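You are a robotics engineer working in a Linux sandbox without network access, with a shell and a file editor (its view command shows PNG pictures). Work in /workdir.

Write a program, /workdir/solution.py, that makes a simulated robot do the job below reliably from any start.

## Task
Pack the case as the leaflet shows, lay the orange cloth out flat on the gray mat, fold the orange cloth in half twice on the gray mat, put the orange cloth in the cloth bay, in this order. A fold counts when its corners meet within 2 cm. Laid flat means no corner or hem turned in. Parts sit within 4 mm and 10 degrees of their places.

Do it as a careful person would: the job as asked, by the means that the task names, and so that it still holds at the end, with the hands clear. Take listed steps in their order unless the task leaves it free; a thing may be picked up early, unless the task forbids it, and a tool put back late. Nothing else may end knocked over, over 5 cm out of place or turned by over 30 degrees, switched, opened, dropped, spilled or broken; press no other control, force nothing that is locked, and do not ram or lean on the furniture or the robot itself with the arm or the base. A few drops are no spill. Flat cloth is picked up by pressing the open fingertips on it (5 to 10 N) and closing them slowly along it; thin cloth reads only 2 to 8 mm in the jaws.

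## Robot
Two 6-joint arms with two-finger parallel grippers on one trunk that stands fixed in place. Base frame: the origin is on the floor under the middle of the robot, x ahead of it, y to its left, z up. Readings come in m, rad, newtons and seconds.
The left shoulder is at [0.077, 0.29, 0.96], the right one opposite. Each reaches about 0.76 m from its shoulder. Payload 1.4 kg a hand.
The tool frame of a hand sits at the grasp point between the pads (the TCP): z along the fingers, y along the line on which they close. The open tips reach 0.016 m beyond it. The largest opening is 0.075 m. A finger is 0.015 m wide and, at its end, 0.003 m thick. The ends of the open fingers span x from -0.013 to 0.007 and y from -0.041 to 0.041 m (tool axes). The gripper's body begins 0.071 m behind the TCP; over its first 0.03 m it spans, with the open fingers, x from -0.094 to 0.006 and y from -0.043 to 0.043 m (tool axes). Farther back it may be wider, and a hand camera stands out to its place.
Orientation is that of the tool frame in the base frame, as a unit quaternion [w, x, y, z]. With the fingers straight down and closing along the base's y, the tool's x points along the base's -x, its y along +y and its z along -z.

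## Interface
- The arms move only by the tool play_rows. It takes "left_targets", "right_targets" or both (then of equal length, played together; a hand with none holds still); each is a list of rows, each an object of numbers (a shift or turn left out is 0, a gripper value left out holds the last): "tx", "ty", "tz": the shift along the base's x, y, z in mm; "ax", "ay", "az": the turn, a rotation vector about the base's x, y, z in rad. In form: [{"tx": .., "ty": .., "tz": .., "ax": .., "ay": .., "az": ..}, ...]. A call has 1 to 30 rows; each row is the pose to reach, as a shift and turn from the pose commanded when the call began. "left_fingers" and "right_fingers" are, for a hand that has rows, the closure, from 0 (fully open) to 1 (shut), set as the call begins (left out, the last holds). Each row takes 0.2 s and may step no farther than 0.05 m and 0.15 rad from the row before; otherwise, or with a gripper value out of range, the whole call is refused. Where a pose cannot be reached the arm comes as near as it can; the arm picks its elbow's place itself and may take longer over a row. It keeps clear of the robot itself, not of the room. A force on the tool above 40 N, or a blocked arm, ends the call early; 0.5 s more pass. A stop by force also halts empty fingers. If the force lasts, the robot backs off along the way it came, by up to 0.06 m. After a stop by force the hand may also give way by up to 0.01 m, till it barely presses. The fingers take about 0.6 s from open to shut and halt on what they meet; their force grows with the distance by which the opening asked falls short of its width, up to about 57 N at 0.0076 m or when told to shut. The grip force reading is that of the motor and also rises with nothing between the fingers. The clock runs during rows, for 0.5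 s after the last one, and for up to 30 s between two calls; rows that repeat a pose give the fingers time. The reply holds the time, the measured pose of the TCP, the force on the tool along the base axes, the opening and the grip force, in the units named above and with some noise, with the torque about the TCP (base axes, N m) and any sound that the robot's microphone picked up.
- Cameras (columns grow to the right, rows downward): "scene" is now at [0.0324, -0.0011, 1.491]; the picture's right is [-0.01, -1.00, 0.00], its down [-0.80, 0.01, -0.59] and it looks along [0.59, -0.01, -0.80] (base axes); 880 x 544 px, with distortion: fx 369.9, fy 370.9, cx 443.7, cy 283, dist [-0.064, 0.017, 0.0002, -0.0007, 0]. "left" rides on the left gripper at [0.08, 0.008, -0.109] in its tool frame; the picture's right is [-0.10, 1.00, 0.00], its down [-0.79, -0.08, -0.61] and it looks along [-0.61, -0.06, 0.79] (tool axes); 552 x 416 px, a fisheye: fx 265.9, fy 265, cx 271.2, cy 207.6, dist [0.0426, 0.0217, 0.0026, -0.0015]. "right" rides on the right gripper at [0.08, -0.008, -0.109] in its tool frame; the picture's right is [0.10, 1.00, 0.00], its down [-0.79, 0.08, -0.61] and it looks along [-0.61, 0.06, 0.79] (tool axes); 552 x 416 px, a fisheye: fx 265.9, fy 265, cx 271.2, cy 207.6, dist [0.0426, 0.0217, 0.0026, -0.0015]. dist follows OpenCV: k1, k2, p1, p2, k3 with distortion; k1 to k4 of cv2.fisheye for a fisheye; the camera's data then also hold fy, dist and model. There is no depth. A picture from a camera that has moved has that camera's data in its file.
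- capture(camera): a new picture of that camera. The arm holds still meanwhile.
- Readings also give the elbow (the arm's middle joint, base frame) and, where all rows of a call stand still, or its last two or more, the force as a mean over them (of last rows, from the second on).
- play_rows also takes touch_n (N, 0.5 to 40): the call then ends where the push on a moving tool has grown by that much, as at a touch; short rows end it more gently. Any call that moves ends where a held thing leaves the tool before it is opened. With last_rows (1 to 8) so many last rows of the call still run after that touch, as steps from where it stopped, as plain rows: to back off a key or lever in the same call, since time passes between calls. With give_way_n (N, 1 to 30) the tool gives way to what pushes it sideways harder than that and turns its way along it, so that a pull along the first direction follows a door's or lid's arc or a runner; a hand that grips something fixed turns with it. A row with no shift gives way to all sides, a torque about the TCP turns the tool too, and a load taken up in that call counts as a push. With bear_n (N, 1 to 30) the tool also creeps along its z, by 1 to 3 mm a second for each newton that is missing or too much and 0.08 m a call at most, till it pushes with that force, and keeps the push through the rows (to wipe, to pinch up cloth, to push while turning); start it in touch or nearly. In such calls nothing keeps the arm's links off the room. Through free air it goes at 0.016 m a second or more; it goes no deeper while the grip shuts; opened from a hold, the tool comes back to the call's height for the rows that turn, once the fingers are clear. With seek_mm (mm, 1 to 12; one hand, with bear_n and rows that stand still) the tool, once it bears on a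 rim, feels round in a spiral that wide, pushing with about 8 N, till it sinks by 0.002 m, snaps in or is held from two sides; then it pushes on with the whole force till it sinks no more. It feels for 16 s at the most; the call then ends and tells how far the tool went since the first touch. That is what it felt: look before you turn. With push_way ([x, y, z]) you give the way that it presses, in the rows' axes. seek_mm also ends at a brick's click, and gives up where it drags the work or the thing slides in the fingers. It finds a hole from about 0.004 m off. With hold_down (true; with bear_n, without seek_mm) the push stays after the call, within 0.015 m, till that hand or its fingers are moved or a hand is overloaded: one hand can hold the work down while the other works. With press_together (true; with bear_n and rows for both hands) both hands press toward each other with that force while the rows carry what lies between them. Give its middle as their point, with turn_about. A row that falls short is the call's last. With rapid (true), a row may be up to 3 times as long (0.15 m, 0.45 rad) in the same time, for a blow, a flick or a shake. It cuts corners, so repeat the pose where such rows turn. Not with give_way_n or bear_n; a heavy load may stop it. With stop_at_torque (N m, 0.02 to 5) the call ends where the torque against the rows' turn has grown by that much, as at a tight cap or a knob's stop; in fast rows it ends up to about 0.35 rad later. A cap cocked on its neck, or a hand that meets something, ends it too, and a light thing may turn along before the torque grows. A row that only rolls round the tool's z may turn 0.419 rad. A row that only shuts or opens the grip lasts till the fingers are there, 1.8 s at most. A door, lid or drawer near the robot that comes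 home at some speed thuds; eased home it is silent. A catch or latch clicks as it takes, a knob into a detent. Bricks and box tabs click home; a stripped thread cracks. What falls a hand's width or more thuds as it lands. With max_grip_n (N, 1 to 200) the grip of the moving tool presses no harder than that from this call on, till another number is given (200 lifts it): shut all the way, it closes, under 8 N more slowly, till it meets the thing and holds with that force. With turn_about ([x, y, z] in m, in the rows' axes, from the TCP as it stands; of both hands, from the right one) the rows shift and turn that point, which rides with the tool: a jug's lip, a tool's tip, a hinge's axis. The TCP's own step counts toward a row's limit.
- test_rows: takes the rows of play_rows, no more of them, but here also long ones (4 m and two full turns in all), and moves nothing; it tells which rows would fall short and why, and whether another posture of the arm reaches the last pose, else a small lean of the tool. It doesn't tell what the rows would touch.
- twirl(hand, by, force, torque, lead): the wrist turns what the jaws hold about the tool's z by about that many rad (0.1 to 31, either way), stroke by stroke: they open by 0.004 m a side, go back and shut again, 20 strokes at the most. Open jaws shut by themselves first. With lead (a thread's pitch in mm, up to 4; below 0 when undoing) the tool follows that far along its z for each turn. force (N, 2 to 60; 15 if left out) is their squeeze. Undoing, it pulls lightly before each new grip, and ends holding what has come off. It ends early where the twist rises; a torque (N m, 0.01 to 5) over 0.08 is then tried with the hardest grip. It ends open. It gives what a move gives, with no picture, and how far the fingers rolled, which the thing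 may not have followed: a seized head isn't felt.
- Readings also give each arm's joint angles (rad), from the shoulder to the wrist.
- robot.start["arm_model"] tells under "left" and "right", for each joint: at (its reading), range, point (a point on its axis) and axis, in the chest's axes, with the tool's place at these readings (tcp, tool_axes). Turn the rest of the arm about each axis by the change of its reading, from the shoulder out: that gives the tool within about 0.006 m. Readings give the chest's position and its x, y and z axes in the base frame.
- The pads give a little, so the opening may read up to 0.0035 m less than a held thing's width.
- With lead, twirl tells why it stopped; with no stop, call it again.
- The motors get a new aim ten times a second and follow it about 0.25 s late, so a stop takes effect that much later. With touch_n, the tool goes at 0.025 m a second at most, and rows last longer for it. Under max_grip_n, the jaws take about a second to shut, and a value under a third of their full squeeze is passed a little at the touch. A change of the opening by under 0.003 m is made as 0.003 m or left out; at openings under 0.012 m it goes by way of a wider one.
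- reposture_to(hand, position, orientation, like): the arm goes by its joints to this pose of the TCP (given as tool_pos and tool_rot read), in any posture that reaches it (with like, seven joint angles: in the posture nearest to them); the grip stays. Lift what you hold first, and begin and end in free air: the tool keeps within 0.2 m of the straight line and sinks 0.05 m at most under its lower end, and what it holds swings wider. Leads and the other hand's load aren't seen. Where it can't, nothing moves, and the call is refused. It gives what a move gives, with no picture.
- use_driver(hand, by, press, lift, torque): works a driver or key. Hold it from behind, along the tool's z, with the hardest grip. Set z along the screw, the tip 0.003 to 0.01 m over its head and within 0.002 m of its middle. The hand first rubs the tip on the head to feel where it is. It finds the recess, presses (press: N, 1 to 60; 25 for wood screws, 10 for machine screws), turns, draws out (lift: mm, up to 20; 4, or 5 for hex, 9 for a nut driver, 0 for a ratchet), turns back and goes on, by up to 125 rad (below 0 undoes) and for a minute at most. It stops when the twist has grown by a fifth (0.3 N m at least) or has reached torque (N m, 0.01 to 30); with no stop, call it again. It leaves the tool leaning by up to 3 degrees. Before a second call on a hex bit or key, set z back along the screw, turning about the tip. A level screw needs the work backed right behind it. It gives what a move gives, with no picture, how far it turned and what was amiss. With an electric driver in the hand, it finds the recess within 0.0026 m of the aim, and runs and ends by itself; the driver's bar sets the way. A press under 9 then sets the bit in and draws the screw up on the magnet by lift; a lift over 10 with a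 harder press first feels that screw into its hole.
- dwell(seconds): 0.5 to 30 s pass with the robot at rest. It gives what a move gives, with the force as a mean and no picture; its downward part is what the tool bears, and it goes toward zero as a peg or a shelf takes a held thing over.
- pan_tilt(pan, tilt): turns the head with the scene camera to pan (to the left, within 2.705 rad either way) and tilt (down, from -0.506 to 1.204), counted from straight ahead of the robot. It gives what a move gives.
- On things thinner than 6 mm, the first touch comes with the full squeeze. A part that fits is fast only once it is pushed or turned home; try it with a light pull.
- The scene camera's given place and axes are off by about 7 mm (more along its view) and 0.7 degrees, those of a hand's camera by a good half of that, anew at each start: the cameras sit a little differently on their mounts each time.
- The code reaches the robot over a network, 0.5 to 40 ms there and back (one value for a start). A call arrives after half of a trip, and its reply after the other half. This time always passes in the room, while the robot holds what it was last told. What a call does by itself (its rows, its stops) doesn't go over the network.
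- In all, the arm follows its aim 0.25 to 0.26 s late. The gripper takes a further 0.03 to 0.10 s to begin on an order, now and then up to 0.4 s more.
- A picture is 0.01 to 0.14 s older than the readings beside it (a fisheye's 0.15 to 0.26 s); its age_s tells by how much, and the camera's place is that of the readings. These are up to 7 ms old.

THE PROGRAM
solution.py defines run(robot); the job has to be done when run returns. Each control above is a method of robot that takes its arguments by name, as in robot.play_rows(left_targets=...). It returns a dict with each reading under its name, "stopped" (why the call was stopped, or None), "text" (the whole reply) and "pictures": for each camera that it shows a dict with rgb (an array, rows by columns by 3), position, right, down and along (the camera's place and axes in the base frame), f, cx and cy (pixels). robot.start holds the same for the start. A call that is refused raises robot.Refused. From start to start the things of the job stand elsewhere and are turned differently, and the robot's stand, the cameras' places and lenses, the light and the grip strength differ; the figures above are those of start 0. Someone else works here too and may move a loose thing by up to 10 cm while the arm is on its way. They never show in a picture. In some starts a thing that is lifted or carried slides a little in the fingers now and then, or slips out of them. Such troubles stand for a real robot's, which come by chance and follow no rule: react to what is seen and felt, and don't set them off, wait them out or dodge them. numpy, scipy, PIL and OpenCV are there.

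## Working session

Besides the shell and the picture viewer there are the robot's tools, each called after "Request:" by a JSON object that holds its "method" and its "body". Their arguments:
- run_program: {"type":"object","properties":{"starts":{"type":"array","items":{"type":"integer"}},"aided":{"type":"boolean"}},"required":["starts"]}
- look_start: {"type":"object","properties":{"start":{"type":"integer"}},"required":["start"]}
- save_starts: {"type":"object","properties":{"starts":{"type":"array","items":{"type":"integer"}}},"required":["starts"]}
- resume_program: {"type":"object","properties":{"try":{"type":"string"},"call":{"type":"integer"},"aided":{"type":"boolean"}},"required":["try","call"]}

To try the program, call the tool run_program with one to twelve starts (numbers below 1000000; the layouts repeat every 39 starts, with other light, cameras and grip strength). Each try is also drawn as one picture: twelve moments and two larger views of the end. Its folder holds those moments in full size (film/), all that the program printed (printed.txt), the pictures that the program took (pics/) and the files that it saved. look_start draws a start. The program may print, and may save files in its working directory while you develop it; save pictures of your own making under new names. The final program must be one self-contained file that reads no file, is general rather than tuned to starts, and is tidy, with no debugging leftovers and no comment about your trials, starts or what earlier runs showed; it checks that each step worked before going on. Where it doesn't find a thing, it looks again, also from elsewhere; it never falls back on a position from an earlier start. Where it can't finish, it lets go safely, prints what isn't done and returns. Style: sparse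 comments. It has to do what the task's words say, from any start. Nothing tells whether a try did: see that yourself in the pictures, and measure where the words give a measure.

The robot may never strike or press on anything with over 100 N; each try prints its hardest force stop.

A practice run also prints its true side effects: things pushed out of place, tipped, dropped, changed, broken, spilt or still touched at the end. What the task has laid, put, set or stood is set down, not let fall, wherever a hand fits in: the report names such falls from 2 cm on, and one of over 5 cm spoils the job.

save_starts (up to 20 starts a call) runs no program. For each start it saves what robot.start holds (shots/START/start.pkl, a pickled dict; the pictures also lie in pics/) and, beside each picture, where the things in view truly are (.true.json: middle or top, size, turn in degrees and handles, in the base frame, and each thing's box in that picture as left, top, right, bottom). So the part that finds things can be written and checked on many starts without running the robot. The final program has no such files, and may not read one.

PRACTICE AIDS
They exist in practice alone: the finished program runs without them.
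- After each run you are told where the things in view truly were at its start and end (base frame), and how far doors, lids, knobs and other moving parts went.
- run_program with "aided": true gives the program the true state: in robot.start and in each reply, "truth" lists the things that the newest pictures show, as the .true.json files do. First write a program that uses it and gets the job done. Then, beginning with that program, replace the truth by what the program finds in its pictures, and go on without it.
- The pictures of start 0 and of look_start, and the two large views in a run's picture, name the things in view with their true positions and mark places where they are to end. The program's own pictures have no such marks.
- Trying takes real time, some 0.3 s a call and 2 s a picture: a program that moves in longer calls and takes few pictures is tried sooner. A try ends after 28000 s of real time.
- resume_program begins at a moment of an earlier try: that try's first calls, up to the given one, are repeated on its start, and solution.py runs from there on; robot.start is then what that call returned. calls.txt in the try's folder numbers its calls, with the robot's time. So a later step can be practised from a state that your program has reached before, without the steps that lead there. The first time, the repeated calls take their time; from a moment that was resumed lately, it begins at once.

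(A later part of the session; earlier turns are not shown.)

View /workdir/v/a.png

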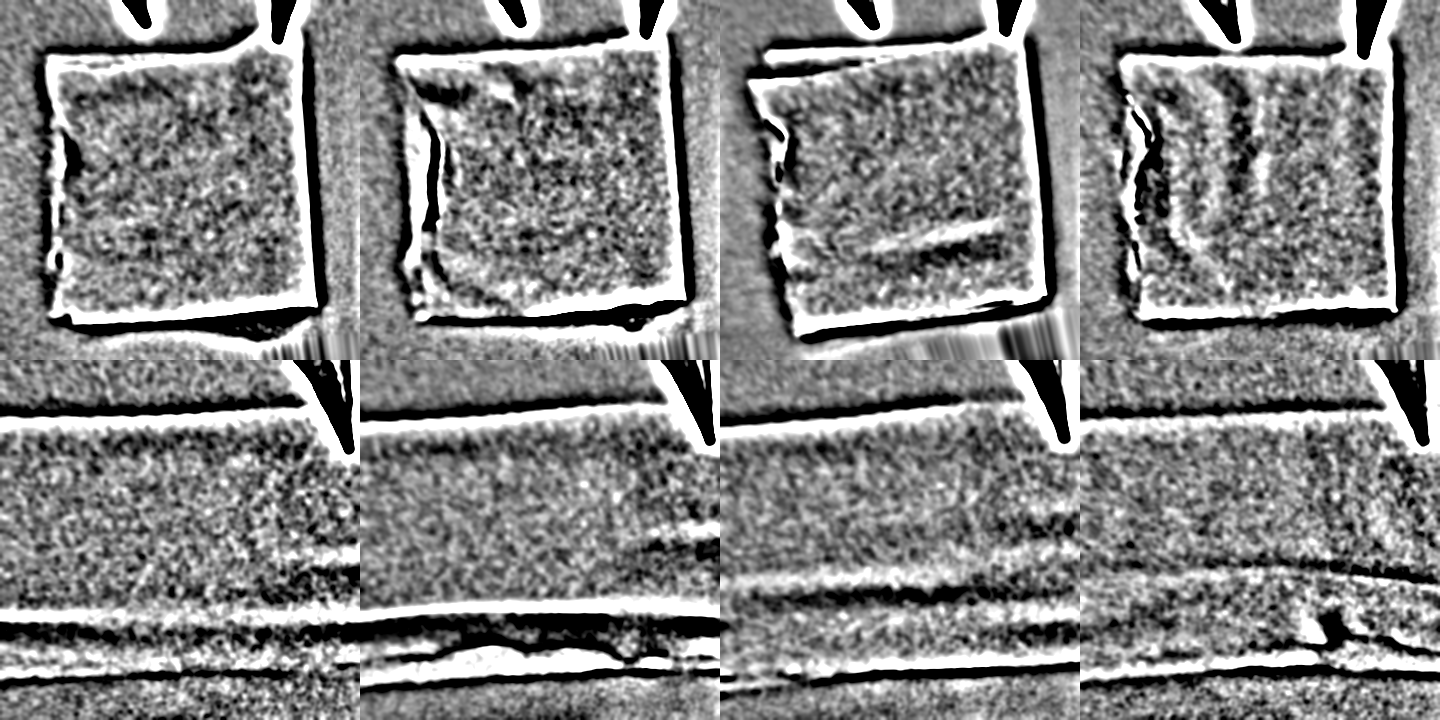

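```bash
cd /workdir; for s in 3 1; do awk '/missing/{on=1} on' runs/043_start$s/log.txt | grep -E "missing|found|sits|grip|near" | head -7 | cut -c1-200; done; grep -B9 missing runs/043_start{2,10}/log.txt | grep -h sits | cut -c1-170 | sed 's/.*log.txt-//' ; echo; grep -n -B14 -A3 "slipped out" runs/043_start10/log.txt | cut -c1-170; sed -n 1,200p src/e_find.py | grep -n "class Sighting" -A42
```

```text
[224 339s] missing ['red leader roll']
[232 358s] sits red leader roll [0.2487 0.2648 0.3011 0.1052 0.6269 0.0006] 0.1832 0.1955 1.0000
[245 389s] sits red leader roll [-0.491   0.6671  0.6564 -2.7542 -0.2959 -0.0043] 0.0729 0.3050 4.9344
[245 389s] found red leader roll [0.4338 0.1471 0.7481] up 1.0000 0.4693 0.2516
[250 405s] near red leader roll [-4.2965  3.6601 -0.0917] 0.2421 0.0985 1.0000 True
[252 407s] near red leader roll [-0.3755  0.7168 -0.0796] 0.3370 0.1072 1.0000 False
[255 416s] grip 0.0042 0.0480 20.3000 [  3.2643   1.4928   0.4152  16.2726 -13.2906  -0.0207]
[324 486s] missing ['red leader roll']
[332 505s] sits red leader roll [-0.3336  0.1832  0.2227 -0.3125 -0.3521 -0.0018] 0.1833 0.2256 1.0000
[345 536s] sits red leader roll [-0.4349  0.6222  0.9206 -3.7581 -1.8459 -0.0072] 0.0453 0.3153 4.9783
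[345 536s] found red leader roll [0.3881 0.1713 0.748 ] up 1.0000 0.6242 0.2390
[350 555s] near red leader roll [-0.3048  1.1405  0.0045] 0.4443 0.0673 1.0000 True
[352 557s] near red leader roll [-2.5817  1.3494 -0.0027] 0.5377 0.1099 1.0000 False
[355 566s] grip 0.0038 0.0480 19.4000 [ 1.4114  0.1711 -0.5437  5.744  -3.0043  1.4013]
[229 342s] sits cleaner bottle [ 0.5809 -0.2893 -0.0703  0.1029  3.1094  0.0001] 0.4375 0.5470 1.0000
[233 350s] sits splicing roll [ 0.7674  0.1052 -0.2228  0.0222  0.699   0.002 ] 0.7682 0.5844 1.3527
[233 350s] sits splicing block [ 0.9532 -0.194  -0.0943  3.969  10.4696 -0.0061] 0.5777 0.6628 1.0770
[233 350s] sits oil bottle [-0.0408 -0.1299 -0.2754 12.9514 -5.6332 -0.0031] 0.7006 0.7133 2.0000
[233 350s] sits head brush [-0.4534 -0.2353 -0.1424 -8.1734 -8.3328 -0.0025] 0.7101 0.6596 1.0000
[233 350s] sits green leader roll [ 0.3171  0.0906 -0.1403  0.878   1.3568  0.0035] 0.7445 0.3810 1.0000
[233 350s] sits swab tube [-0.8874  0.0688  0.0731  5.2125  6.5012 -0.0007] 0.8042 0.4605 1.2869
[233 350s] sits cleaner bottle [ 0.4007 -0.2586 -0.1687 -0.3023  3.1963 -0.0003] 0.6144 0.4936 2.0000
[242 356s] sits cleaner bottle [ -0.1346  -0.5023   0.0797 -10.1958   5.6533  -0.0013] 0.3499 0.5852 1.0000
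[246 365s] sits splicing roll [ 0.1735  0.3642 -0.1397 -1.9258  1.9117 -0.0005] 0.7418 0.5469 1.0817
[246 365s] sits splicing block [ 0.0712  0.0947 -0.1364  0.1827  0.4605  2.4141] 0.5845 0.6410 0.9749
[246 365s] sits oil bottle [-0.54    0.151  -0.0146 -3.7758 -5.2995  0.0021] 0.6073 0.5800 2.0000
[246 365s] sits head brush [-0.126  -0.0137 -0.1083 -9.2985 -1.6147  0.001 ] 0.6478 0.6026 1.0000
[246 365s] sits green leader roll [-0.0023  0.5745  0.2333 -0.5937  2.6832  0.0025] 0.7339 0.4048 1.0000
[246 365s] sits swab tube [  0.5552  -0.3831  -0.124    0.8091 -10.2026  -0.0005] 0.8067 0.5625 1.5727
[246 365s] sits cleaner bottle [-0.4601 -0.0358 -0.1613 -8.7427 -0.199  -0.0032] 0.4838 0.6075 1.6009

70-[88 163s]    still 0.8750 32 True
71-[88 163s] miss [-0.1288  0.5299 -0.3246  5.371   0.9057 -0.    ]
72-[89 165s] pushed [ 0.1166  0.5713  0.9345  4.5062  0.8972 -0.    ] [0.  0.5 1.5]
73-[91 167s]    still 0.5625 32 True
74-[91 167s]    slid? 0.5625 [ -0.2053  -0.0059   0.0449  -0.1365 -19.4253  -0.0039]
75-[91 167s] down 0.6909 1.1209 [ 0.4 -0.1  4. ]
76-[95 170s] sits red leader roll [ 0.2476  0.459  -0.0015  1.0603  0.6019  0.    ] 0.3657 0.5595 1.0000
77-[97 170s] plan splicing block 0.3407 [[0.27, -0.455, 0.784, 0.0, -0.005], [0.266, -0.287, 0.79, 0.0, 1.575]] blocked 0
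78-[99 174s] near splicing block [-1.3661  0.3504 -0.1433] 0.7191 0.4733 1.0000 True
79-[101 176s] near splicing block [-0.5562 -0.094   0.0403] 0.5437 0.5197 1.0000 True
80-[102 178s]    line up [-0.4835  0.7383 -0.0459  5.3244  0.0319 -0.0165]
81-[103 179s] grip 0.0215 0.0220 50.8000 [-0.2063 -0.3883 -0.2221 -3.6031  0.0166  0.0642]
82-[104 179s] anchor splicing block [-0.342  -0.0154 -0.5317 -0.0135  0.07    0.7125] 0.3259 0.5706 True
83-[105 181s]   STOP stopped in row 6 (right hand): the held thing left the tool; the commanded pose is now the measured one
84:[109 186s] SETBACK the splicing block slipped out
85-[117 204s] found splicing block [ 0.2637 -0.4648  0.7639] up 1.0000 0.7152 0.5777
86-[119 204s] plan splicing block 0.4204 [[0.262, -0.465, 0.784, 0.0, 0.312], [0.266, -0.287, 0.79, 0.0, 1.575]] blocked 1
87-[121 204s] plan splicing block 0.4606 [[0.262, -0.465, 0.784, 0.0, 0.312], [0.266, -0.283, 0.79, 0.0, -1.567]] blocked 0
73:class Sighting:
74-    """A part's pose, fitted to its edges near a guess, and a score of how well the views bear it out."""
75-
76-    def __init__(self, views, site, shape, T, cov, reaches=(4, 3, 2), search=False, above=0.0):
77-        middle = pose(shape.height / 2 * UP)
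78-
79-        def edges_of(M, view):
80-            edges = shape.edges(M @ inverse(middle), view)
81-            return edges[edges[:, 2] > above]
82-
83-        start = search_pose(views, edges_of, T @ middle, cov, 1200) if search else T @ middle
84-        self.fit = Fit(views, edges_of, start, cov, reaches, T @ middle, 0.06)
85-        self.T, self.centre = self.fit.T @ inverse(middle), self.fit.T[:3, 3]
86-        self.colour, self.sight = (float(v[0]) for v in likeness(views, site, shape, self.T, above=above))
87-        self.score = min(self.colour, 0.5 + 0.2 * self.colour) + self.fit.share
88-
89-
90-def settled(site, shape, T):
91-    """The ways in which the part could rest near this pose, flat or tipped over an edge, each with its doubt."""
92-    axis = int(np.argmax(np.abs(T[2, :3])))
93-    upright = axis == 2 or isinstance(shape, Block)
94-    up = T[:3, axis] * np.sign(T[2, axis]) if upright else unit(UP - T[2, 2] * T[:3, 2])
95-    centre = apply(T, shape.height / 2 * UP)
96-    flat = pose(centre, rot(unit(np.cross(up, UP)) * np.arccos(min(up[2], 1))) @ T[:3, :3])
97-    hull = apply(flat, shape.hull - shape.height / 2 * UP)
98-    hull = hull[hull[:, 2] < hull[:, 2].min() + 0.002]
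99-    slants = np.mgrid[-0.44:0.45:0.04, -0.44:0.45:0.04].reshape(2, -1).T
100-    lifts = np.max(site.floor(hull) - hull[:, 2] - slants @ (hull - centre)[:, :2].T, 1)
101-    ways = []
102-    rests = {(lifts[k], *slants[k]) for weight in 0.003 * np.vstack([np.eye(2), -np.eye(2)])
103-             for k in [np.argmin(lifts + slants @ weight)]} | {(site.floor(centre) - hull[:, 2].min(), 0.0, 0.0)}
104-    for lift, along_x, along_y in np.unique(np.round(list(rests), 4), axis=0):
105-        tipped = np.hypot(along_x, along_y) > 0.01
106-        rest = nudged(flat, vec(0, 0, lift, along_y, -along_x, 0)) @ pose(-shape.height / 2 * UP)
107-        tilt = 0.05 if tipped else 0.004 if upright else 0.02
108-        ways.append((rest, spread((0.004, 0.004, 0.002 if tipped else 0.0005), (tilt, tilt, 0.15))))
109-    return ways
110-
111-
112-def sight_near(views, site, shape, T, search=True):
113-    """The best sighting of a part that rests near this pose."""
114-    for reaches in ((4, 3), (3, 2)):
115-        sighting = max((Sighting(views, site, shape, *way, reaches, search) for way in settled(site, shape, T)),
```

```bash
cd /workdir && wc -l src/*.py && cat mk.sh && cat devtail.py
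```

```text
   248 src/a_geom.py
   268 src/b_edges.py
   421 src/c_arm.py
   131 src/d_parts.py
   168 src/e_find.py
   157 src/f_plan.py
   422 src/g_pack.py
   170 src/h_pinch.py
   130 src/i_outline.py
   204 src/j_cloth.py
   221 src/k_spread.py
   178 src/l_fold.py
    24 src/m_main.py
  2742 total
#!/bin/bash
cat /workdir/src/[a-y]_*.py /workdir/devtail.py $1 > /workdir/solution.py; python3 -m py_compile /workdir/solution.py; date

# ---- dev only ----
import pickle, time as _time, traceback, os
_LOG=open('log.txt','w')
_now=[0.0,0]
def log(*a):
    _LOG.write('[%d %.0fs] '%(_now[1],_now[0])+' '.join(np.array2string(x,precision=4,suppress_small=True,max_line_width=250) if isinstance(x,np.ndarray) else ('%.4f'%x if isinstance(x,float) else str(x)) for x in a)+'\n'); _LOG.flush()
class Tap:
    def __init__(s,robot):
        s.r=robot; s.start=robot.start; s.Refused=robot.Refused; s.rec=[]; s.truth=robot.start.get('truth'); s.hook=None
    def __getattr__(s,n):
        f=getattr(s.r,n)
        def g(**k):
            _now[1]+=1
            r=f(**k); _now[0]=r.get('time',_now[0])
            if r.get('truth'): s.truth=r['truth']
            if r.get('stopped'): log('  STOP',r['stopped'][:250])
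            for l in r.get('text','').split('\n'):
                if 'as far as the arm' in l and n!='test_rows': log('  SHORT',l[:200])
            s.rec.append((n,k,r)); return r
        return g
def checkpoint(name,rig,**extra):
    rb=rig.robot; rig.robot=None
    try: pickle.dump((_now[1],dict(site=rig.site.__dict__,fix=rig.scene_fix,arms={n:{k:v for k,v in a.__dict__.items() if k!='chain'} for n,a in rig.arms.items()},start=rb.start0 if 'start0' in rb.__dict__ else rb.start,extra=extra)),open('cp_%s.pkl'%name,'wb'))
    finally: rig.robot=rb
    log('checkpoint',name,'call',_now[1])
def restore(robot,path):
    n,d=pickle.load(open(path,'rb')); now=robot.start; robot.start=d['start']; robot.start0=d['start']; rig=Rig(robot); _now[1]=n
    rig.site=Site.__new__(Site); rig.site.__dict__.update(d['site']); rig.scene_fix=d['fix']
    for k,a in rig.arms.items():
        a.__dict__.update(d['arms'][k])
        if 'aimed' not in d['arms'][k]: a.rest_at(a.command)
    return rig,d['extra']
_V={}; _look=Rig.look; _scene=Rig.scene
def _keep(rig,v):
    _V[_now[1]]=pack_views([v])[0]; _V['site']=rig.site.__dict__; return v
Rig.look=lambda self,*a,**k:_keep(self,_look(self,*a,**k))
Rig.scene=lambda self,*a,**k:_keep(self,_scene(self,*a,**k))
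MAIN=run
def run(robot):
    robot=Tap(robot); t=_time.time()
    try: experiment(robot)
    except DevStop: log("DEVSTOP")
    except Exception:
        log(traceback.format_exc()); print(traceback.format_exc()[-600:])
    finally:
        log('wall',_time.time()-t); pickle.dump((robot.start,robot.rec),open('rec.pkl','wb')); pickle.dump(_V,open('views.pkl','wb'))
def pack_views(views): return [{k:v for k,v in w.__dict__.items() if k not in ('_tones','shades')} for w in views]
def unpack_views(ds):
    out=[]
    for d in ds:
        v=View.__new__(View); v.__dict__.update(d); v._tones={}; v.shades=None; out.append(v)
    return out
START=int(os.path.basename(os.getcwd()).split('start')[-1]) if 'start' in os.path.basename(os.getcwd()) else -1
def quick(robot):
    """calibration from the 008 runs, without the tour"""
    if not os.path.exists('/workdir/runs/008_start%d/cp_cal.pkl'%START):
        rig=Rig(robot); rig.calibrate(); T0[0]=_now[0]; return rig
    n,d=pickle.load(open('/workdir/runs/008_start%d/cp_cal.pkl'%START,'rb')); rig=Rig(robot)
    rig.site=Site.__new__(Site); rig.site.__dict__.update(d['site']); rig.scene_fix=d['fix']
    for k,a in rig.arms.items():
        for key in ('errors','cov','mount'): setattr(a,key,d['arms'][k][key])
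    rig.go({arm: shifted(arm.T, (0, 0, max(0.0, 0.97 - arm.at[2]))) for arm in rig.arms.values()}, OPEN)
    rig.park(rig.arms.values()); rig.face(apply(rig.site.poses['mat'],(0,-0.06,TABLE_Z)))
    return rig
def true_cloth(rig,note=''):
    T=rig.robot.truth; m=[t for t in rig.robot.start.get('truth',T) if t['name']=='gray mat'][0]['top']
    c=[t for t in T if t['name']=='orange cloth']
    if not c: log(note,'cloth not in truth'); return None,None
    c=c[0]; own=np.array(c['own_corners'])-(m[0],m[1],0)
    log(note,'TRUE open',c['lies_open'],'top',c['top_z'],'corners',(own-(0,0,TABLE_Z)).round(3).__mul__(1000).astype(int).tolist())
    D=np.sort(np.linalg.norm(own[:,None]-own,axis=2)[np.triu_indices(4,1)])
    if D[1]<0.06: log(note,'MEET',(D[D<0.1]*1000).round(1))
    M=rig.site.poses['mat']
    return apply(M,own),apply(M,np.array(c['centre'])-(m[0],m[1],0))
PICS=0
HOOK=None
def peek(H,note,arms=()):
    if PICS and (PICS is True or PICS==1 or note in PICS):
        H.rig.scene(); true_cloth(H.rig,note)
        for a in arms: H.rig.robot.capture(camera=a.name)

class DevStop(Exception): pass
def DEVSTOP(): raise DevStop()
T0=[0.0]; LIMIT=420
def packed_bodies(rig):
    P=Packer(rig); return [p.body(P.goal(p))[::3] for p in P.parts]

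def thaw(robot,n):
    """go on from a resumed moment that has no checkpoint"""
    _,d=pickle.load(open('/workdir/runs/008_start%d/cp_cal.pkl'%START,'rb')); robot.start=d['start']; robot.start0=d['start']; rig=Rig(robot); _now[1]=n
    rig.site=Site.__new__(Site); rig.site.__dict__.update(d['site']); rig.scene_fix=d['fix']
    r=robot.dwell(seconds=0.5); T0[0]=_now[0]
    for k,a in rig.arms.items():
        for key in ('errors','cov','mount'): setattr(a,key,d['arms'][k][key])
        a.take(r); a.rest_at(a.read)
    return rig
```

```bash
cd /workdir && cat src/g_pack.py
```

```text
POCKET_DEPTH = 0.0173
# The leaflet's steps: part, its place in the case, its turn there, the height at which it starts to go in.
LEAFLET = [
    [("splicing roll", (*SHORT_PEG[:2], FOAM_Z), 0.0, SHORT_PEG[2]),
     ("red leader roll", (*TALL_PEG[:2], FOAM_Z), 0.0, TALL_PEG[2]),
     ("splicing block", (*SLOT, FOAM_Z - POCKET_DEPTH), np.pi / 2, FOAM_Z)],
    [("oil bottle", (*POCKETS["oil bottle"][:2], FOAM_Z - POCKET_DEPTH), 0.0, FOAM_Z),
     ("head brush", (*POCKETS["head brush"][:2], FOAM_Z - POCKET_DEPTH), 0.0, FOAM_Z),
     ("green leader roll", (*TALL_PEG[:2], FOAM_Z + 0.016), 0.0, TALL_PEG[2])],
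    [("swab tube", (*POCKETS["swab tube"][:2], FOAM_Z - POCKET_DEPTH), 0.0, FOAM_Z),
     ("cleaner bottle", (*POCKETS["cleaner bottle"][:2], FOAM_Z - POCKET_DEPTH), 0.0, FOAM_Z)]]
SURE, LET_GO = 0.72, 0.002
# Where to aim beside a part's place, try after try, in mm along the tool's x and y.
TRIES = ((0, 0), (0, 0), (-1.3, 0), (1.3, 0), (-2.6, 0), (2.6, 0), (0, 1.2), (0, -1.2))


class Part:
    def __init__(self, name, place, turn, mouth):
        self.name, self.shape, self.place, self.mouth = name, SHAPES[name], pose(place, rot_z(turn)), mouth
        self.T, self.packed = None, False

    @property
    def centre(self):
        return apply(self.T, self.shape.height / 2 * UP)

    @property
    def upright(self):
        return self.T[2, 2] > 0.8

    def body(self, T=None):
        return apply(self.T if T is None else T, self.shape.hull)


class Setback(Exception):
    """An attempt that failed and can be made again."""


class Packer:
    """Packs the parts into the case with the right arm."""

    def __init__(self, rig):
        self.rig, self.arm, self.site = rig, rig.right, rig.site
        self.steps = [[Part(*row) for row in step] for step in LEAFLET]
        self.parts = [part for step in self.steps for part in step]
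        self.held, self.load, self.outline = None, None, None

    def others(self, part=None):
        return [other for other in self.parts if other is not part and other.T is not None]

    def goal(self, part):
        return self.site.poses["case"] @ part.place

    def look(self, part=None, pressing=False):
        """A picture from the hand, with what stands before the given part marked as hiding it."""
        own = [] if part is None else [part.body() if self.load is None else apply(self.arm.T, self.load)]
        view = self.rig.look(self.arm, [other.body()[::4] for other in self.others(part)] + own, pressing)
        return self.hiding(view, part, *own) if own else view

    def hiding(self, view, part, behind):
        view = copy.copy(view)
        for body in (other.body()[::4] for other in self.others(part)):
            if norm(body.mean(0) - view.eye) < norm(behind.mean(0) - view.eye) and body[:, 2].max() > behind[:, 2].min():
                view.cover(body, 2)
        return view

    def tour(self, stops):
        views = []
        for x, y, yaw in stops:
            self.travel(self.rig.hover(self.arm, apply(self.site.poses["case"], (x, y, 0.95)), yaw), OPEN)
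            views.append(self.look())
        return views

    # Finding the parts

    def adopt(self, part, views, spots, floor=SURE):
        """Looks for the part at these spots; takes the best sighting that is sure and not inside another part."""
        taken = [other.centre for other in self.others(part)]
        for sighting in seek(views, self.site, part.shape, spots):
            if sighting.score > floor and all(norm(sighting.centre - centre) > 0.015 for centre in taken):
                part.T, part.packed = sighting.T, False
                log('found', part.name, sighting.centre, 'up', sighting.T[2, 2], sighting.colour, sighting.fit.share)  # DEV
                if isinstance(part.shape, Block):
                    self.find_groove(part, views)
                return True
        return False

    @staticmethod
    def find_groove(part, views):
        flipped = part.T @ pose(part.shape.height * UP, rot([np.pi, 0, 0]))
        this, other = (part.shape.grooved(views, T) for T in (part.T, flipped))
        if (0.08 if this is None else this) < (0.08 if other is None else other):
            part.T = flipped

    def survey(self, views=None):
        """Finds the parts whose places are not known: beside the case first, then all over the table."""
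        near = [(0.06, -0.21, 0.5), (-0.02, -0.25, -0.9), (-0.04, -0.26, 1.2), (-0.06, -0.17, -1.4)]
        wide = [(0.0, -0.02, 0.0), (-0.02, 0.05, 1.0), (0.05, -0.3, -1.4), (0.04, -0.12, 1.4)]
        for stops, spots in (([], table_spots(self.site)), (near, table_spots(self.site)),
                             (wide, np.vstack([table_spots(self.site), table_spots(self.site, (-0.2, 0.16), (-0.11, 0.5))]))):
            if stops or views:
                views = (list(views or []) if stops is not near else []) + self.tour(stops)
                if stops is wide:
                    self.rig.park([self.arm])
                    self.rig.face(apply(self.site.poses["case"], (0, -0.1, TABLE_Z)))
                    views.append(self.rig.scene())
                for part in self.parts:
                    if part.T is None and not self.sits(part, views):
                        self.adopt(part, views, spots)
            if all(part.T is not None for part in self.parts):
                return

    def keep_track(self, view, part):
        """Forgets the places of the loose parts near this one that are no longer where they were."""
        for other in self.others():
            if not other.packed and norm(other.centre - part.centre) < 0.14:
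                colour, sight = (float(v[0]) for v in likeness([view], self.site, other.shape, other.T))
                if sight > 0.8 and colour < 0.0:
                    seen = sight_near([view], self.site, other.shape, other.T)
                    log('not as before', other.name, colour, sight, seen.colour, seen.fit.share, (seen.centre - other.centre) * 1000)  # DEV
                    if seen.fit.share < 0.45 or norm(seen.centre - other.centre) > 0.005:
                        other.T = None

    def sits(self, part, views):
        """Whether the views show the part at its place."""
        goal = self.goal(part)
        seen = Sighting(views, self.site, part.shape, goal, spread(0.0012, 0.03), above=FOAM_Z)
        log('sits', part.name, gap(goal, seen.T) * 1000, seen.colour, seen.fit.share, seen.sight) if seen.score > 0 else 0  # DEV
        if seen.score > 0.5:
            part.T, part.packed = goal, True
        return seen.score > 0.5

    # Moving

    def travel(self, T, opening=None, then=()):
        """Straight up over all the parts, across to above the pose, and down through it and any further poses."""
        arm, rig = self.arm, self.rig
        for height in CLEAR_Z + np.arange(0.0, 0.1, 0.02):
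            start, end = (lifted(P, OPEN, self.load, height) for P in (arm.T, T))
            path = rig.line(arm, [start if arm.ease(start) > -0.06 else lifted(arm.T, OPEN, self.load)], 0.025)
            across = rig.swing(arm, end if arm.ease(end) > -0.06 else lifted(T, OPEN, self.load), start=path[-1])
            if all(norm(gap(P, lifted(P, OPEN, self.load, CLEAR_Z - 0.012))) < 1e-6 for P in map(arm.true_at, across)):
                break
        if opening is not None and opening > arm.width and norm(gap(arm.T, start)) > 0.01:
            self.checked(rig.play({arm: path}))
            path = []
        path += across + rig.line(arm, [T, *then], 0.02, across[-1])
        self.checked(rig.play({arm: path + path[-1:]}, opening))

    @staticmethod
    def checked(stopped):
        if stopped:
            raise Setback(stopped)

    def plan(self, part, barred=(), aside=False):
        """A grasp and the tool's poses to pick and to place: in the case if it can be, else at a better spot."""
        shape, planner = part.shape, Planner(self.arm, Room(self.site, [p.body()[::3] for p in self.others(part)]))
        planner.barred = list(barred)
        spins = [pose(np.zeros(3), rot_z(angle)) for angle in shape.spins]

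        def spots(axes):
            return [(T := self.standing(shape, spot, rot_z(yaw) @ axes),
                     cost + 4 * (norm(T[:2, 2]) - T[:2, 2] @ unit(self.arm.base[:2] - T[:2, 3])))
                    for spot, cost in self.free_spots(part) for yaw in np.arange(12) * np.pi / 6]

        if part.upright:
            ways = (shape, plain_grasps(shape), [part.T @ spin for spin in spins])
            home = [(shifted(self.goal(part), LET_GO * UP) @ spin, 0.0) for spin in spins]
            return (not aside and planner.carry(*ways, home)) or planner.carry(*ways, spots(np.eye(3)))
        overturned = part.T[2, 2] < -0.8
        lying = rot(np.cross(vec(0, 1, 0) if overturned else unit(part.T[2, :3] * (1, 1, 0)), UP) * np.pi / 2)
        ways = (shape, turning_grasps(shape, part.T), [part.T])
        return ((not overturned and planner.carry(*ways, spots(np.eye(3)), 1.0))
                or planner.carry(*ways, spots(lying), 1.0))

    def standing(self, shape, spot, axes):
        T = pose(spot, axes) @ pose(-shape.height / 2 * UP)
        return shifted(T, (spot[2] - apply(T, shape.hull)[:, 2].min()) * UP)

    def free_spots(self, part):
        """A few level places with room around them, each with a cost."""
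        spots = table_spots(self.site, (-0.14, 0.13), (-0.36, 0.07))[::7]
        ring = ring_edge(np.zeros(3), 0.045, ANY, 12)[:, :3]
        level = np.abs(self.site.floor(spots[:, None] + ring) - spots[:, 2:]).max(1) < 0.001
        spots = spots[level & (spots[:, 2] < FOAM_Z)]
        room = np.min([np.linalg.norm((spots - other.centre)[:, :2], axis=1) for other in self.others(part)], 0)
        costs = (20 * np.maximum(0.13 - room, 0) + 1.0 * self.site.within("case", spots, CASE_HALF)
                 + 6 * np.abs(np.linalg.norm((spots - self.arm.base)[:, :2], axis=1) - 0.35))
        order = np.argsort(costs + 100 * (room < 0.07))
        return [(spots[k], costs[k]) for k in order[apart(spots[order], 0.06, 3)]]

    def choose(self, part, aside=False):
        """A plan that the robot itself finds clear of its own body, or None."""
        barred = []
        while len(barred) < 12 and (found := self.plan(part, barred, aside)):
            blocked = [T for T in found[2:] if not self.rig.reachable(
                self.arm, self.rig.swing(self.arm, lifted(T, OPEN)) + [self.arm.joints_for(T)[0]])]
            log('plan', part.name, found[0], [np.r_[T[:3, 3], np.arccos(-T[2, 2]), np.arctan2(-T[1, 0], -T[0, 0])].round(3).tolist() for T in found[2:]], 'blocked', len(blocked))  # DEV
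            if not blocked:
                return (part, *found[1:])
            barred += blocked
        return None

    def next_move(self, part):
        """The plan for this part or, where it is hemmed in, for moving a neighbour aside."""
        for other in sorted(self.others(), key=lambda other: norm(other.centre - part.centre)):
            if not other.packed and norm(other.centre - part.centre) < 0.13:
                if move := self.choose(other, aside=other is not part):
                    return move
        part.T = None
        raise Setback("no grasp of the %s is in reach" % part.name)

    def pick(self, part, grasp, pick):
        arm, rig = self.arm, self.rig
        top = part.body()[:, 2].max()
        for height in (CLEAR_Z, top + 0.012):
            high = lifted(pick, OPEN, z=height)
            if height < CLEAR_Z:
                self.checked(rig.move(arm, [high], 0.02, rest=1))
            else:
                self.travel(high, grasp.opening)
            view, known = self.look(part), len(self.others())
            self.keep_track(view, part)
            if len(self.others()) < known:
                raise Setback("a part was moved")
            seen = sight_near([view], self.site, part.shape, part.T)
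            log('near', part.name, (seen.centre - part.centre) * 1000, seen.colour, seen.fit.share, seen.sight, view.located)  # DEV
            if seen.score > 0.55 and seen.sight > 0.4:
                T = aligned(seen.T, part.T, part.shape)
                part.T, pick = T, T @ inverse(part.T) @ pick
        self.checked(rig.line_up(arm, pick, 0.0014))
        rig.hold([arm], 0.0, 2)
        log('grip', arm.width, grasp.width, arm.squeeze, gap(pick, arm.T) * 1000)  # DEV
        if not -0.006 < arm.width - grasp.width < 0.004:
            self.let_go(part, grasp.opening)
            raise Setback("the %s was not gripped" % part.name)
        held = inverse(arm.T) @ part.T
        self.keep(part, shifted(held, (0, -apply(held, apply(grasp.T, PAD))[1], 0)))
        self.anchor(part, self.look(part), part.T[2, 3])

    def keep(self, part, held):
        self.held, self.load = held, apply(held, part.shape.hull[::4])

    def anchor(self, part, view, z):
        """Learns how the part sits in the fingers, from a picture in which it rests at a known height."""
        T = view.tool @ self.held
        seen = Sighting([view], self.site, part.shape, shifted(T, (z - T[2, 3]) * UP),
                        spread((0.002, 0.002, 0.0002), (0.003, 0.003, 0.02)))
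        log('anchor', part.name, gap(self.held, inverse(view.tool) @ seen.T) * 1000, seen.colour, seen.fit.share, view.located)  # DEV
        self.keep(part, inverse(view.tool) @ seen.T)
        self.trace(part, view)

    def trace(self, part, view):
        T = view.tool @ self.held
        self.outline = placed(traced(view, part.shape.edges(T, view)), inverse(T))

    def watch(self, part, grasp, pressing=False):
        """Looks whether the part has slid in the fingers since; returns the view."""
        if self.arm.width < grasp.width - 0.007:
            self.let_go(part, OPEN)
            raise Setback("the %s slipped out" % part.name)
        view = self.look(part, pressing)
        if len(self.outline) < 14:
            self.trace(part, view)
        T, axes = view.tool @ self.held, np.kron(np.eye(2), view.tool[:3, :3])
        cov = axes @ spread((0.006, 0.0005, 0.007), (0.01, 0.15, 0.02)) @ axes.T

        def edges_of(P, _):
            return placed(self.outline, P)

        still = Fit([view], edges_of, T, 1e-6 * cov, (2,))
        log('   still', still.share, len(self.outline), view.located)  # DEV
        if still.share < 0.6 and still.expected > 12:
            slid = Fit([view], edges_of, search_pose([view], edges_of, T, cov), cov, (4, 3, 2), T, 0.3)
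            log('   slid?', slid.share, gap(self.held, inverse(view.tool) @ slid.T) * 1000)  # DEV
            if slid.share > max(still.share + 0.25, 0.55):
                self.keep(part, inverse(view.tool) @ slid.T)
        return view

    def let_go(self, part, opening):
        self.rig.hold([self.arm], opening, 2)
        self.load, part.T = None, None
        self.rig.move(self.arm, [shifted(self.arm.T, 0.015 * UP)], 0.008, free=False)
        self.rig.move(self.arm, [lifted(self.arm.T, opening)], 0.025)

    def tool_for(self, part, T, z):
        """The tool's pose that holds the part at this pose, raised or lowered to this height."""
        T = aligned(T, self.arm.T @ self.held, part.shape)
        return shifted(T, (z - T[2, 3]) * UP) @ inverse(self.held)

    def sink(self, depth, rock=0.0):
        """Goes straight on down, rocking the part about its middle if asked."""
        arm = self.arm
        low, pivot = shifted(arm.true_at(arm.aimed), -depth * UP), pose(arm.at - 0.025 * UP)
        turns = [(rock * np.cos(a), rock * np.sin(a), 0) for a in np.arange(9) * np.pi / 2] if rock else []
        self.checked(self.rig.move(arm, [low] + [pivot @ pose(np.zeros(3), rot(turn)) @ inverse(pivot) @ low
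                                                 for turn in turns] + [low], 0.004, rest=1, free=False))

    def enter(self, part, grasp, goal, may_anchor):
        """One try at the mouth of the part's place; tells whether the part went in."""
        arm, rig = self.arm, self.rig
        for _ in range(2):
            self.checked(rig.line_up(arm, self.tool_for(part, goal, part.mouth + 0.003), 0.0009))
            self.watch(part, grasp)
            miss = gap(arm.T, self.tool_for(part, goal, part.mouth + 0.003))
            log('miss', miss * 1000)  # DEV
            if norm(miss[:2]) < 0.001:
                break
        self.sink(0.01 - miss[2])
        log('pushed', gap(arm.T, self.tool_for(part, goal, part.mouth - 0.007)) * 1000, arm.force)  # DEV
        if (arm.T @ self.held)[2, 3] < part.mouth - 0.0055:
            return True
        view = self.watch(part, grasp, pressing=True)
        depth = part.mouth - (view.tool @ self.held)[2, 3]
        log('depth', depth * 1000, gap(view.tool, self.tool_for(part, goal, part.mouth)) * 1000)  # DEV
        if depth < 0.0035 and view.located and may_anchor:
            self.anchor(part, view, part.mouth)
        return depth >= 0.0035

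    def seat(self, part, grasp, goal):
        """Lowers the entered part to the bottom; tells whether it got there."""
        arm = self.arm
        self.sink((arm.true_at(arm.aimed) @ self.held)[2, 3] - goal[2, 3])
        for rock in (0.0, 0.03, 0.06):
            if rock:
                self.sink(0.003, rock)
            height = (self.watch(part, grasp, pressing=True).tool @ self.held)[2, 3] - goal[2, 3]
            log('down', height * 1000, ((arm.T @ self.held)[2, 3] - goal[2, 3]) * 1000, arm.force)  # DEV
            if height < 0.003:
                return True
        return False

    def insert(self, part, grasp, goal):
        arm = self.arm
        self.travel(shifted(goal, (part.mouth + 0.014 - goal[2, 3]) * UP) @ inverse(self.held))
        self.watch(part, grasp)
        for k, (x, y) in enumerate(TRIES):
            aim = shifted(goal, (x * unit(np.cross(arm.T[:3, 1], UP)) + y * arm.T[:3, 1]) / 1000)
            if self.enter(part, grasp, aim, k == 0) and self.seat(part, grasp, goal):
                self.let_go(part, grasp.letting_go)
                if not self.sits(part, [self.look()]):
                    raise Setback("the %s is not at its place" % part.name)
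                return
            self.checked(self.rig.move(arm, [self.tool_for(part, aim, part.mouth + 0.008)], 0.008, free=False))
        raise Setback("the %s does not go in" % part.name)

    def set_down(self, part, grasp, T):
        self.travel(shifted(T, 0.016 * UP) @ inverse(self.held))
        self.watch(part, grasp)
        self.checked(self.rig.line_up(self.arm, self.tool_for(part, T, T[2, 3] + 0.003), 0.002))
        self.sink((self.arm.T @ self.held)[2, 3] - T[2, 3] + 0.001)
        self.let_go(part, grasp.opening)
        part.T = T

    def carry(self, part, grasp, pick, place):
        """Takes the part to its place in the case or to another spot; after a setback, back to where it stood."""
        part.T = pick @ inverse(grasp.T)
        self.pick(part, grasp, pick)
        target, origin = place @ inverse(grasp.T), self.arm.T @ self.held
        try:
            if norm((target - self.goal(part))[:3, 3]) < 2 * LET_GO:
                self.insert(part, grasp, shifted(target, -LET_GO * UP))
            else:
                self.set_down(part, grasp, target)
        finally:
            if self.load is not None:
                self.set_down(part, grasp, origin)

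    def pack(self, part):
        for _ in range(12):
            try:
                if any(other.T is None for other in self.parts):
                    self.survey()
                if part.packed:
                    return
                if part.T is None:
                    raise Setback("the %s was not found" % part.name)
                self.carry(*self.next_move(part))
            except (Setback, Unfinished) as setback:
                log('SETBACK', setback)  # DEV
                print("Trying again:", setback)
                if self.load is not None:
                    break
        if not part.packed:
            raise Unfinished("the %s is not packed" % part.name)

    def strays(self):
        """Looks the packed case over; returns the parts that are missing in it and turn up elsewhere."""
        views = self.tour([(-0.04, -0.09, -0.7), (-0.04, 0.07, 0.7)])
        missing = [part for part in self.parts
                   if not self.sits(part, [self.hiding(view, part, part.body()) for view in views])]
        log('missing', [part.name for part in missing])  # DEV
        for part in missing:
            part.T = None
        self.survey()
        for part in missing:
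            if part.T is None:
                part.T = self.goal(part)
        return [part for part in missing if not part.packed]

    def do(self, views):
        self.survey([view for view in views if getattr(view, "located", True)])
        for part in self.parts:
            self.pack(part)
        for part in self.strays():
            self.pack(part)

    def give_up(self):
        """Sets down what the hand still holds, right where it is."""
        if self.load is not None:
            body = apply(self.arm.T, self.load)
            self.rig.move(self.arm, [shifted(self.arm.T, (self.site.floor(body) - body[:, 2]).max() * UP)], 0.008, free=False)
            self.let_go(self.parts[0], OPEN)


def aligned(T, like, shape):
    """The pose T of a part, spun about its own axis, if it is round, to lie as near as it can to another."""
    if isinstance(shape, Block):
        return T
    own = T[:3, :3].T @ like[:3, :3]
    return T @ pose(np.zeros(3), rot_z(np.arctan2(own[1, 0] - own[0, 1], own[0, 0] + own[1, 1])))
```

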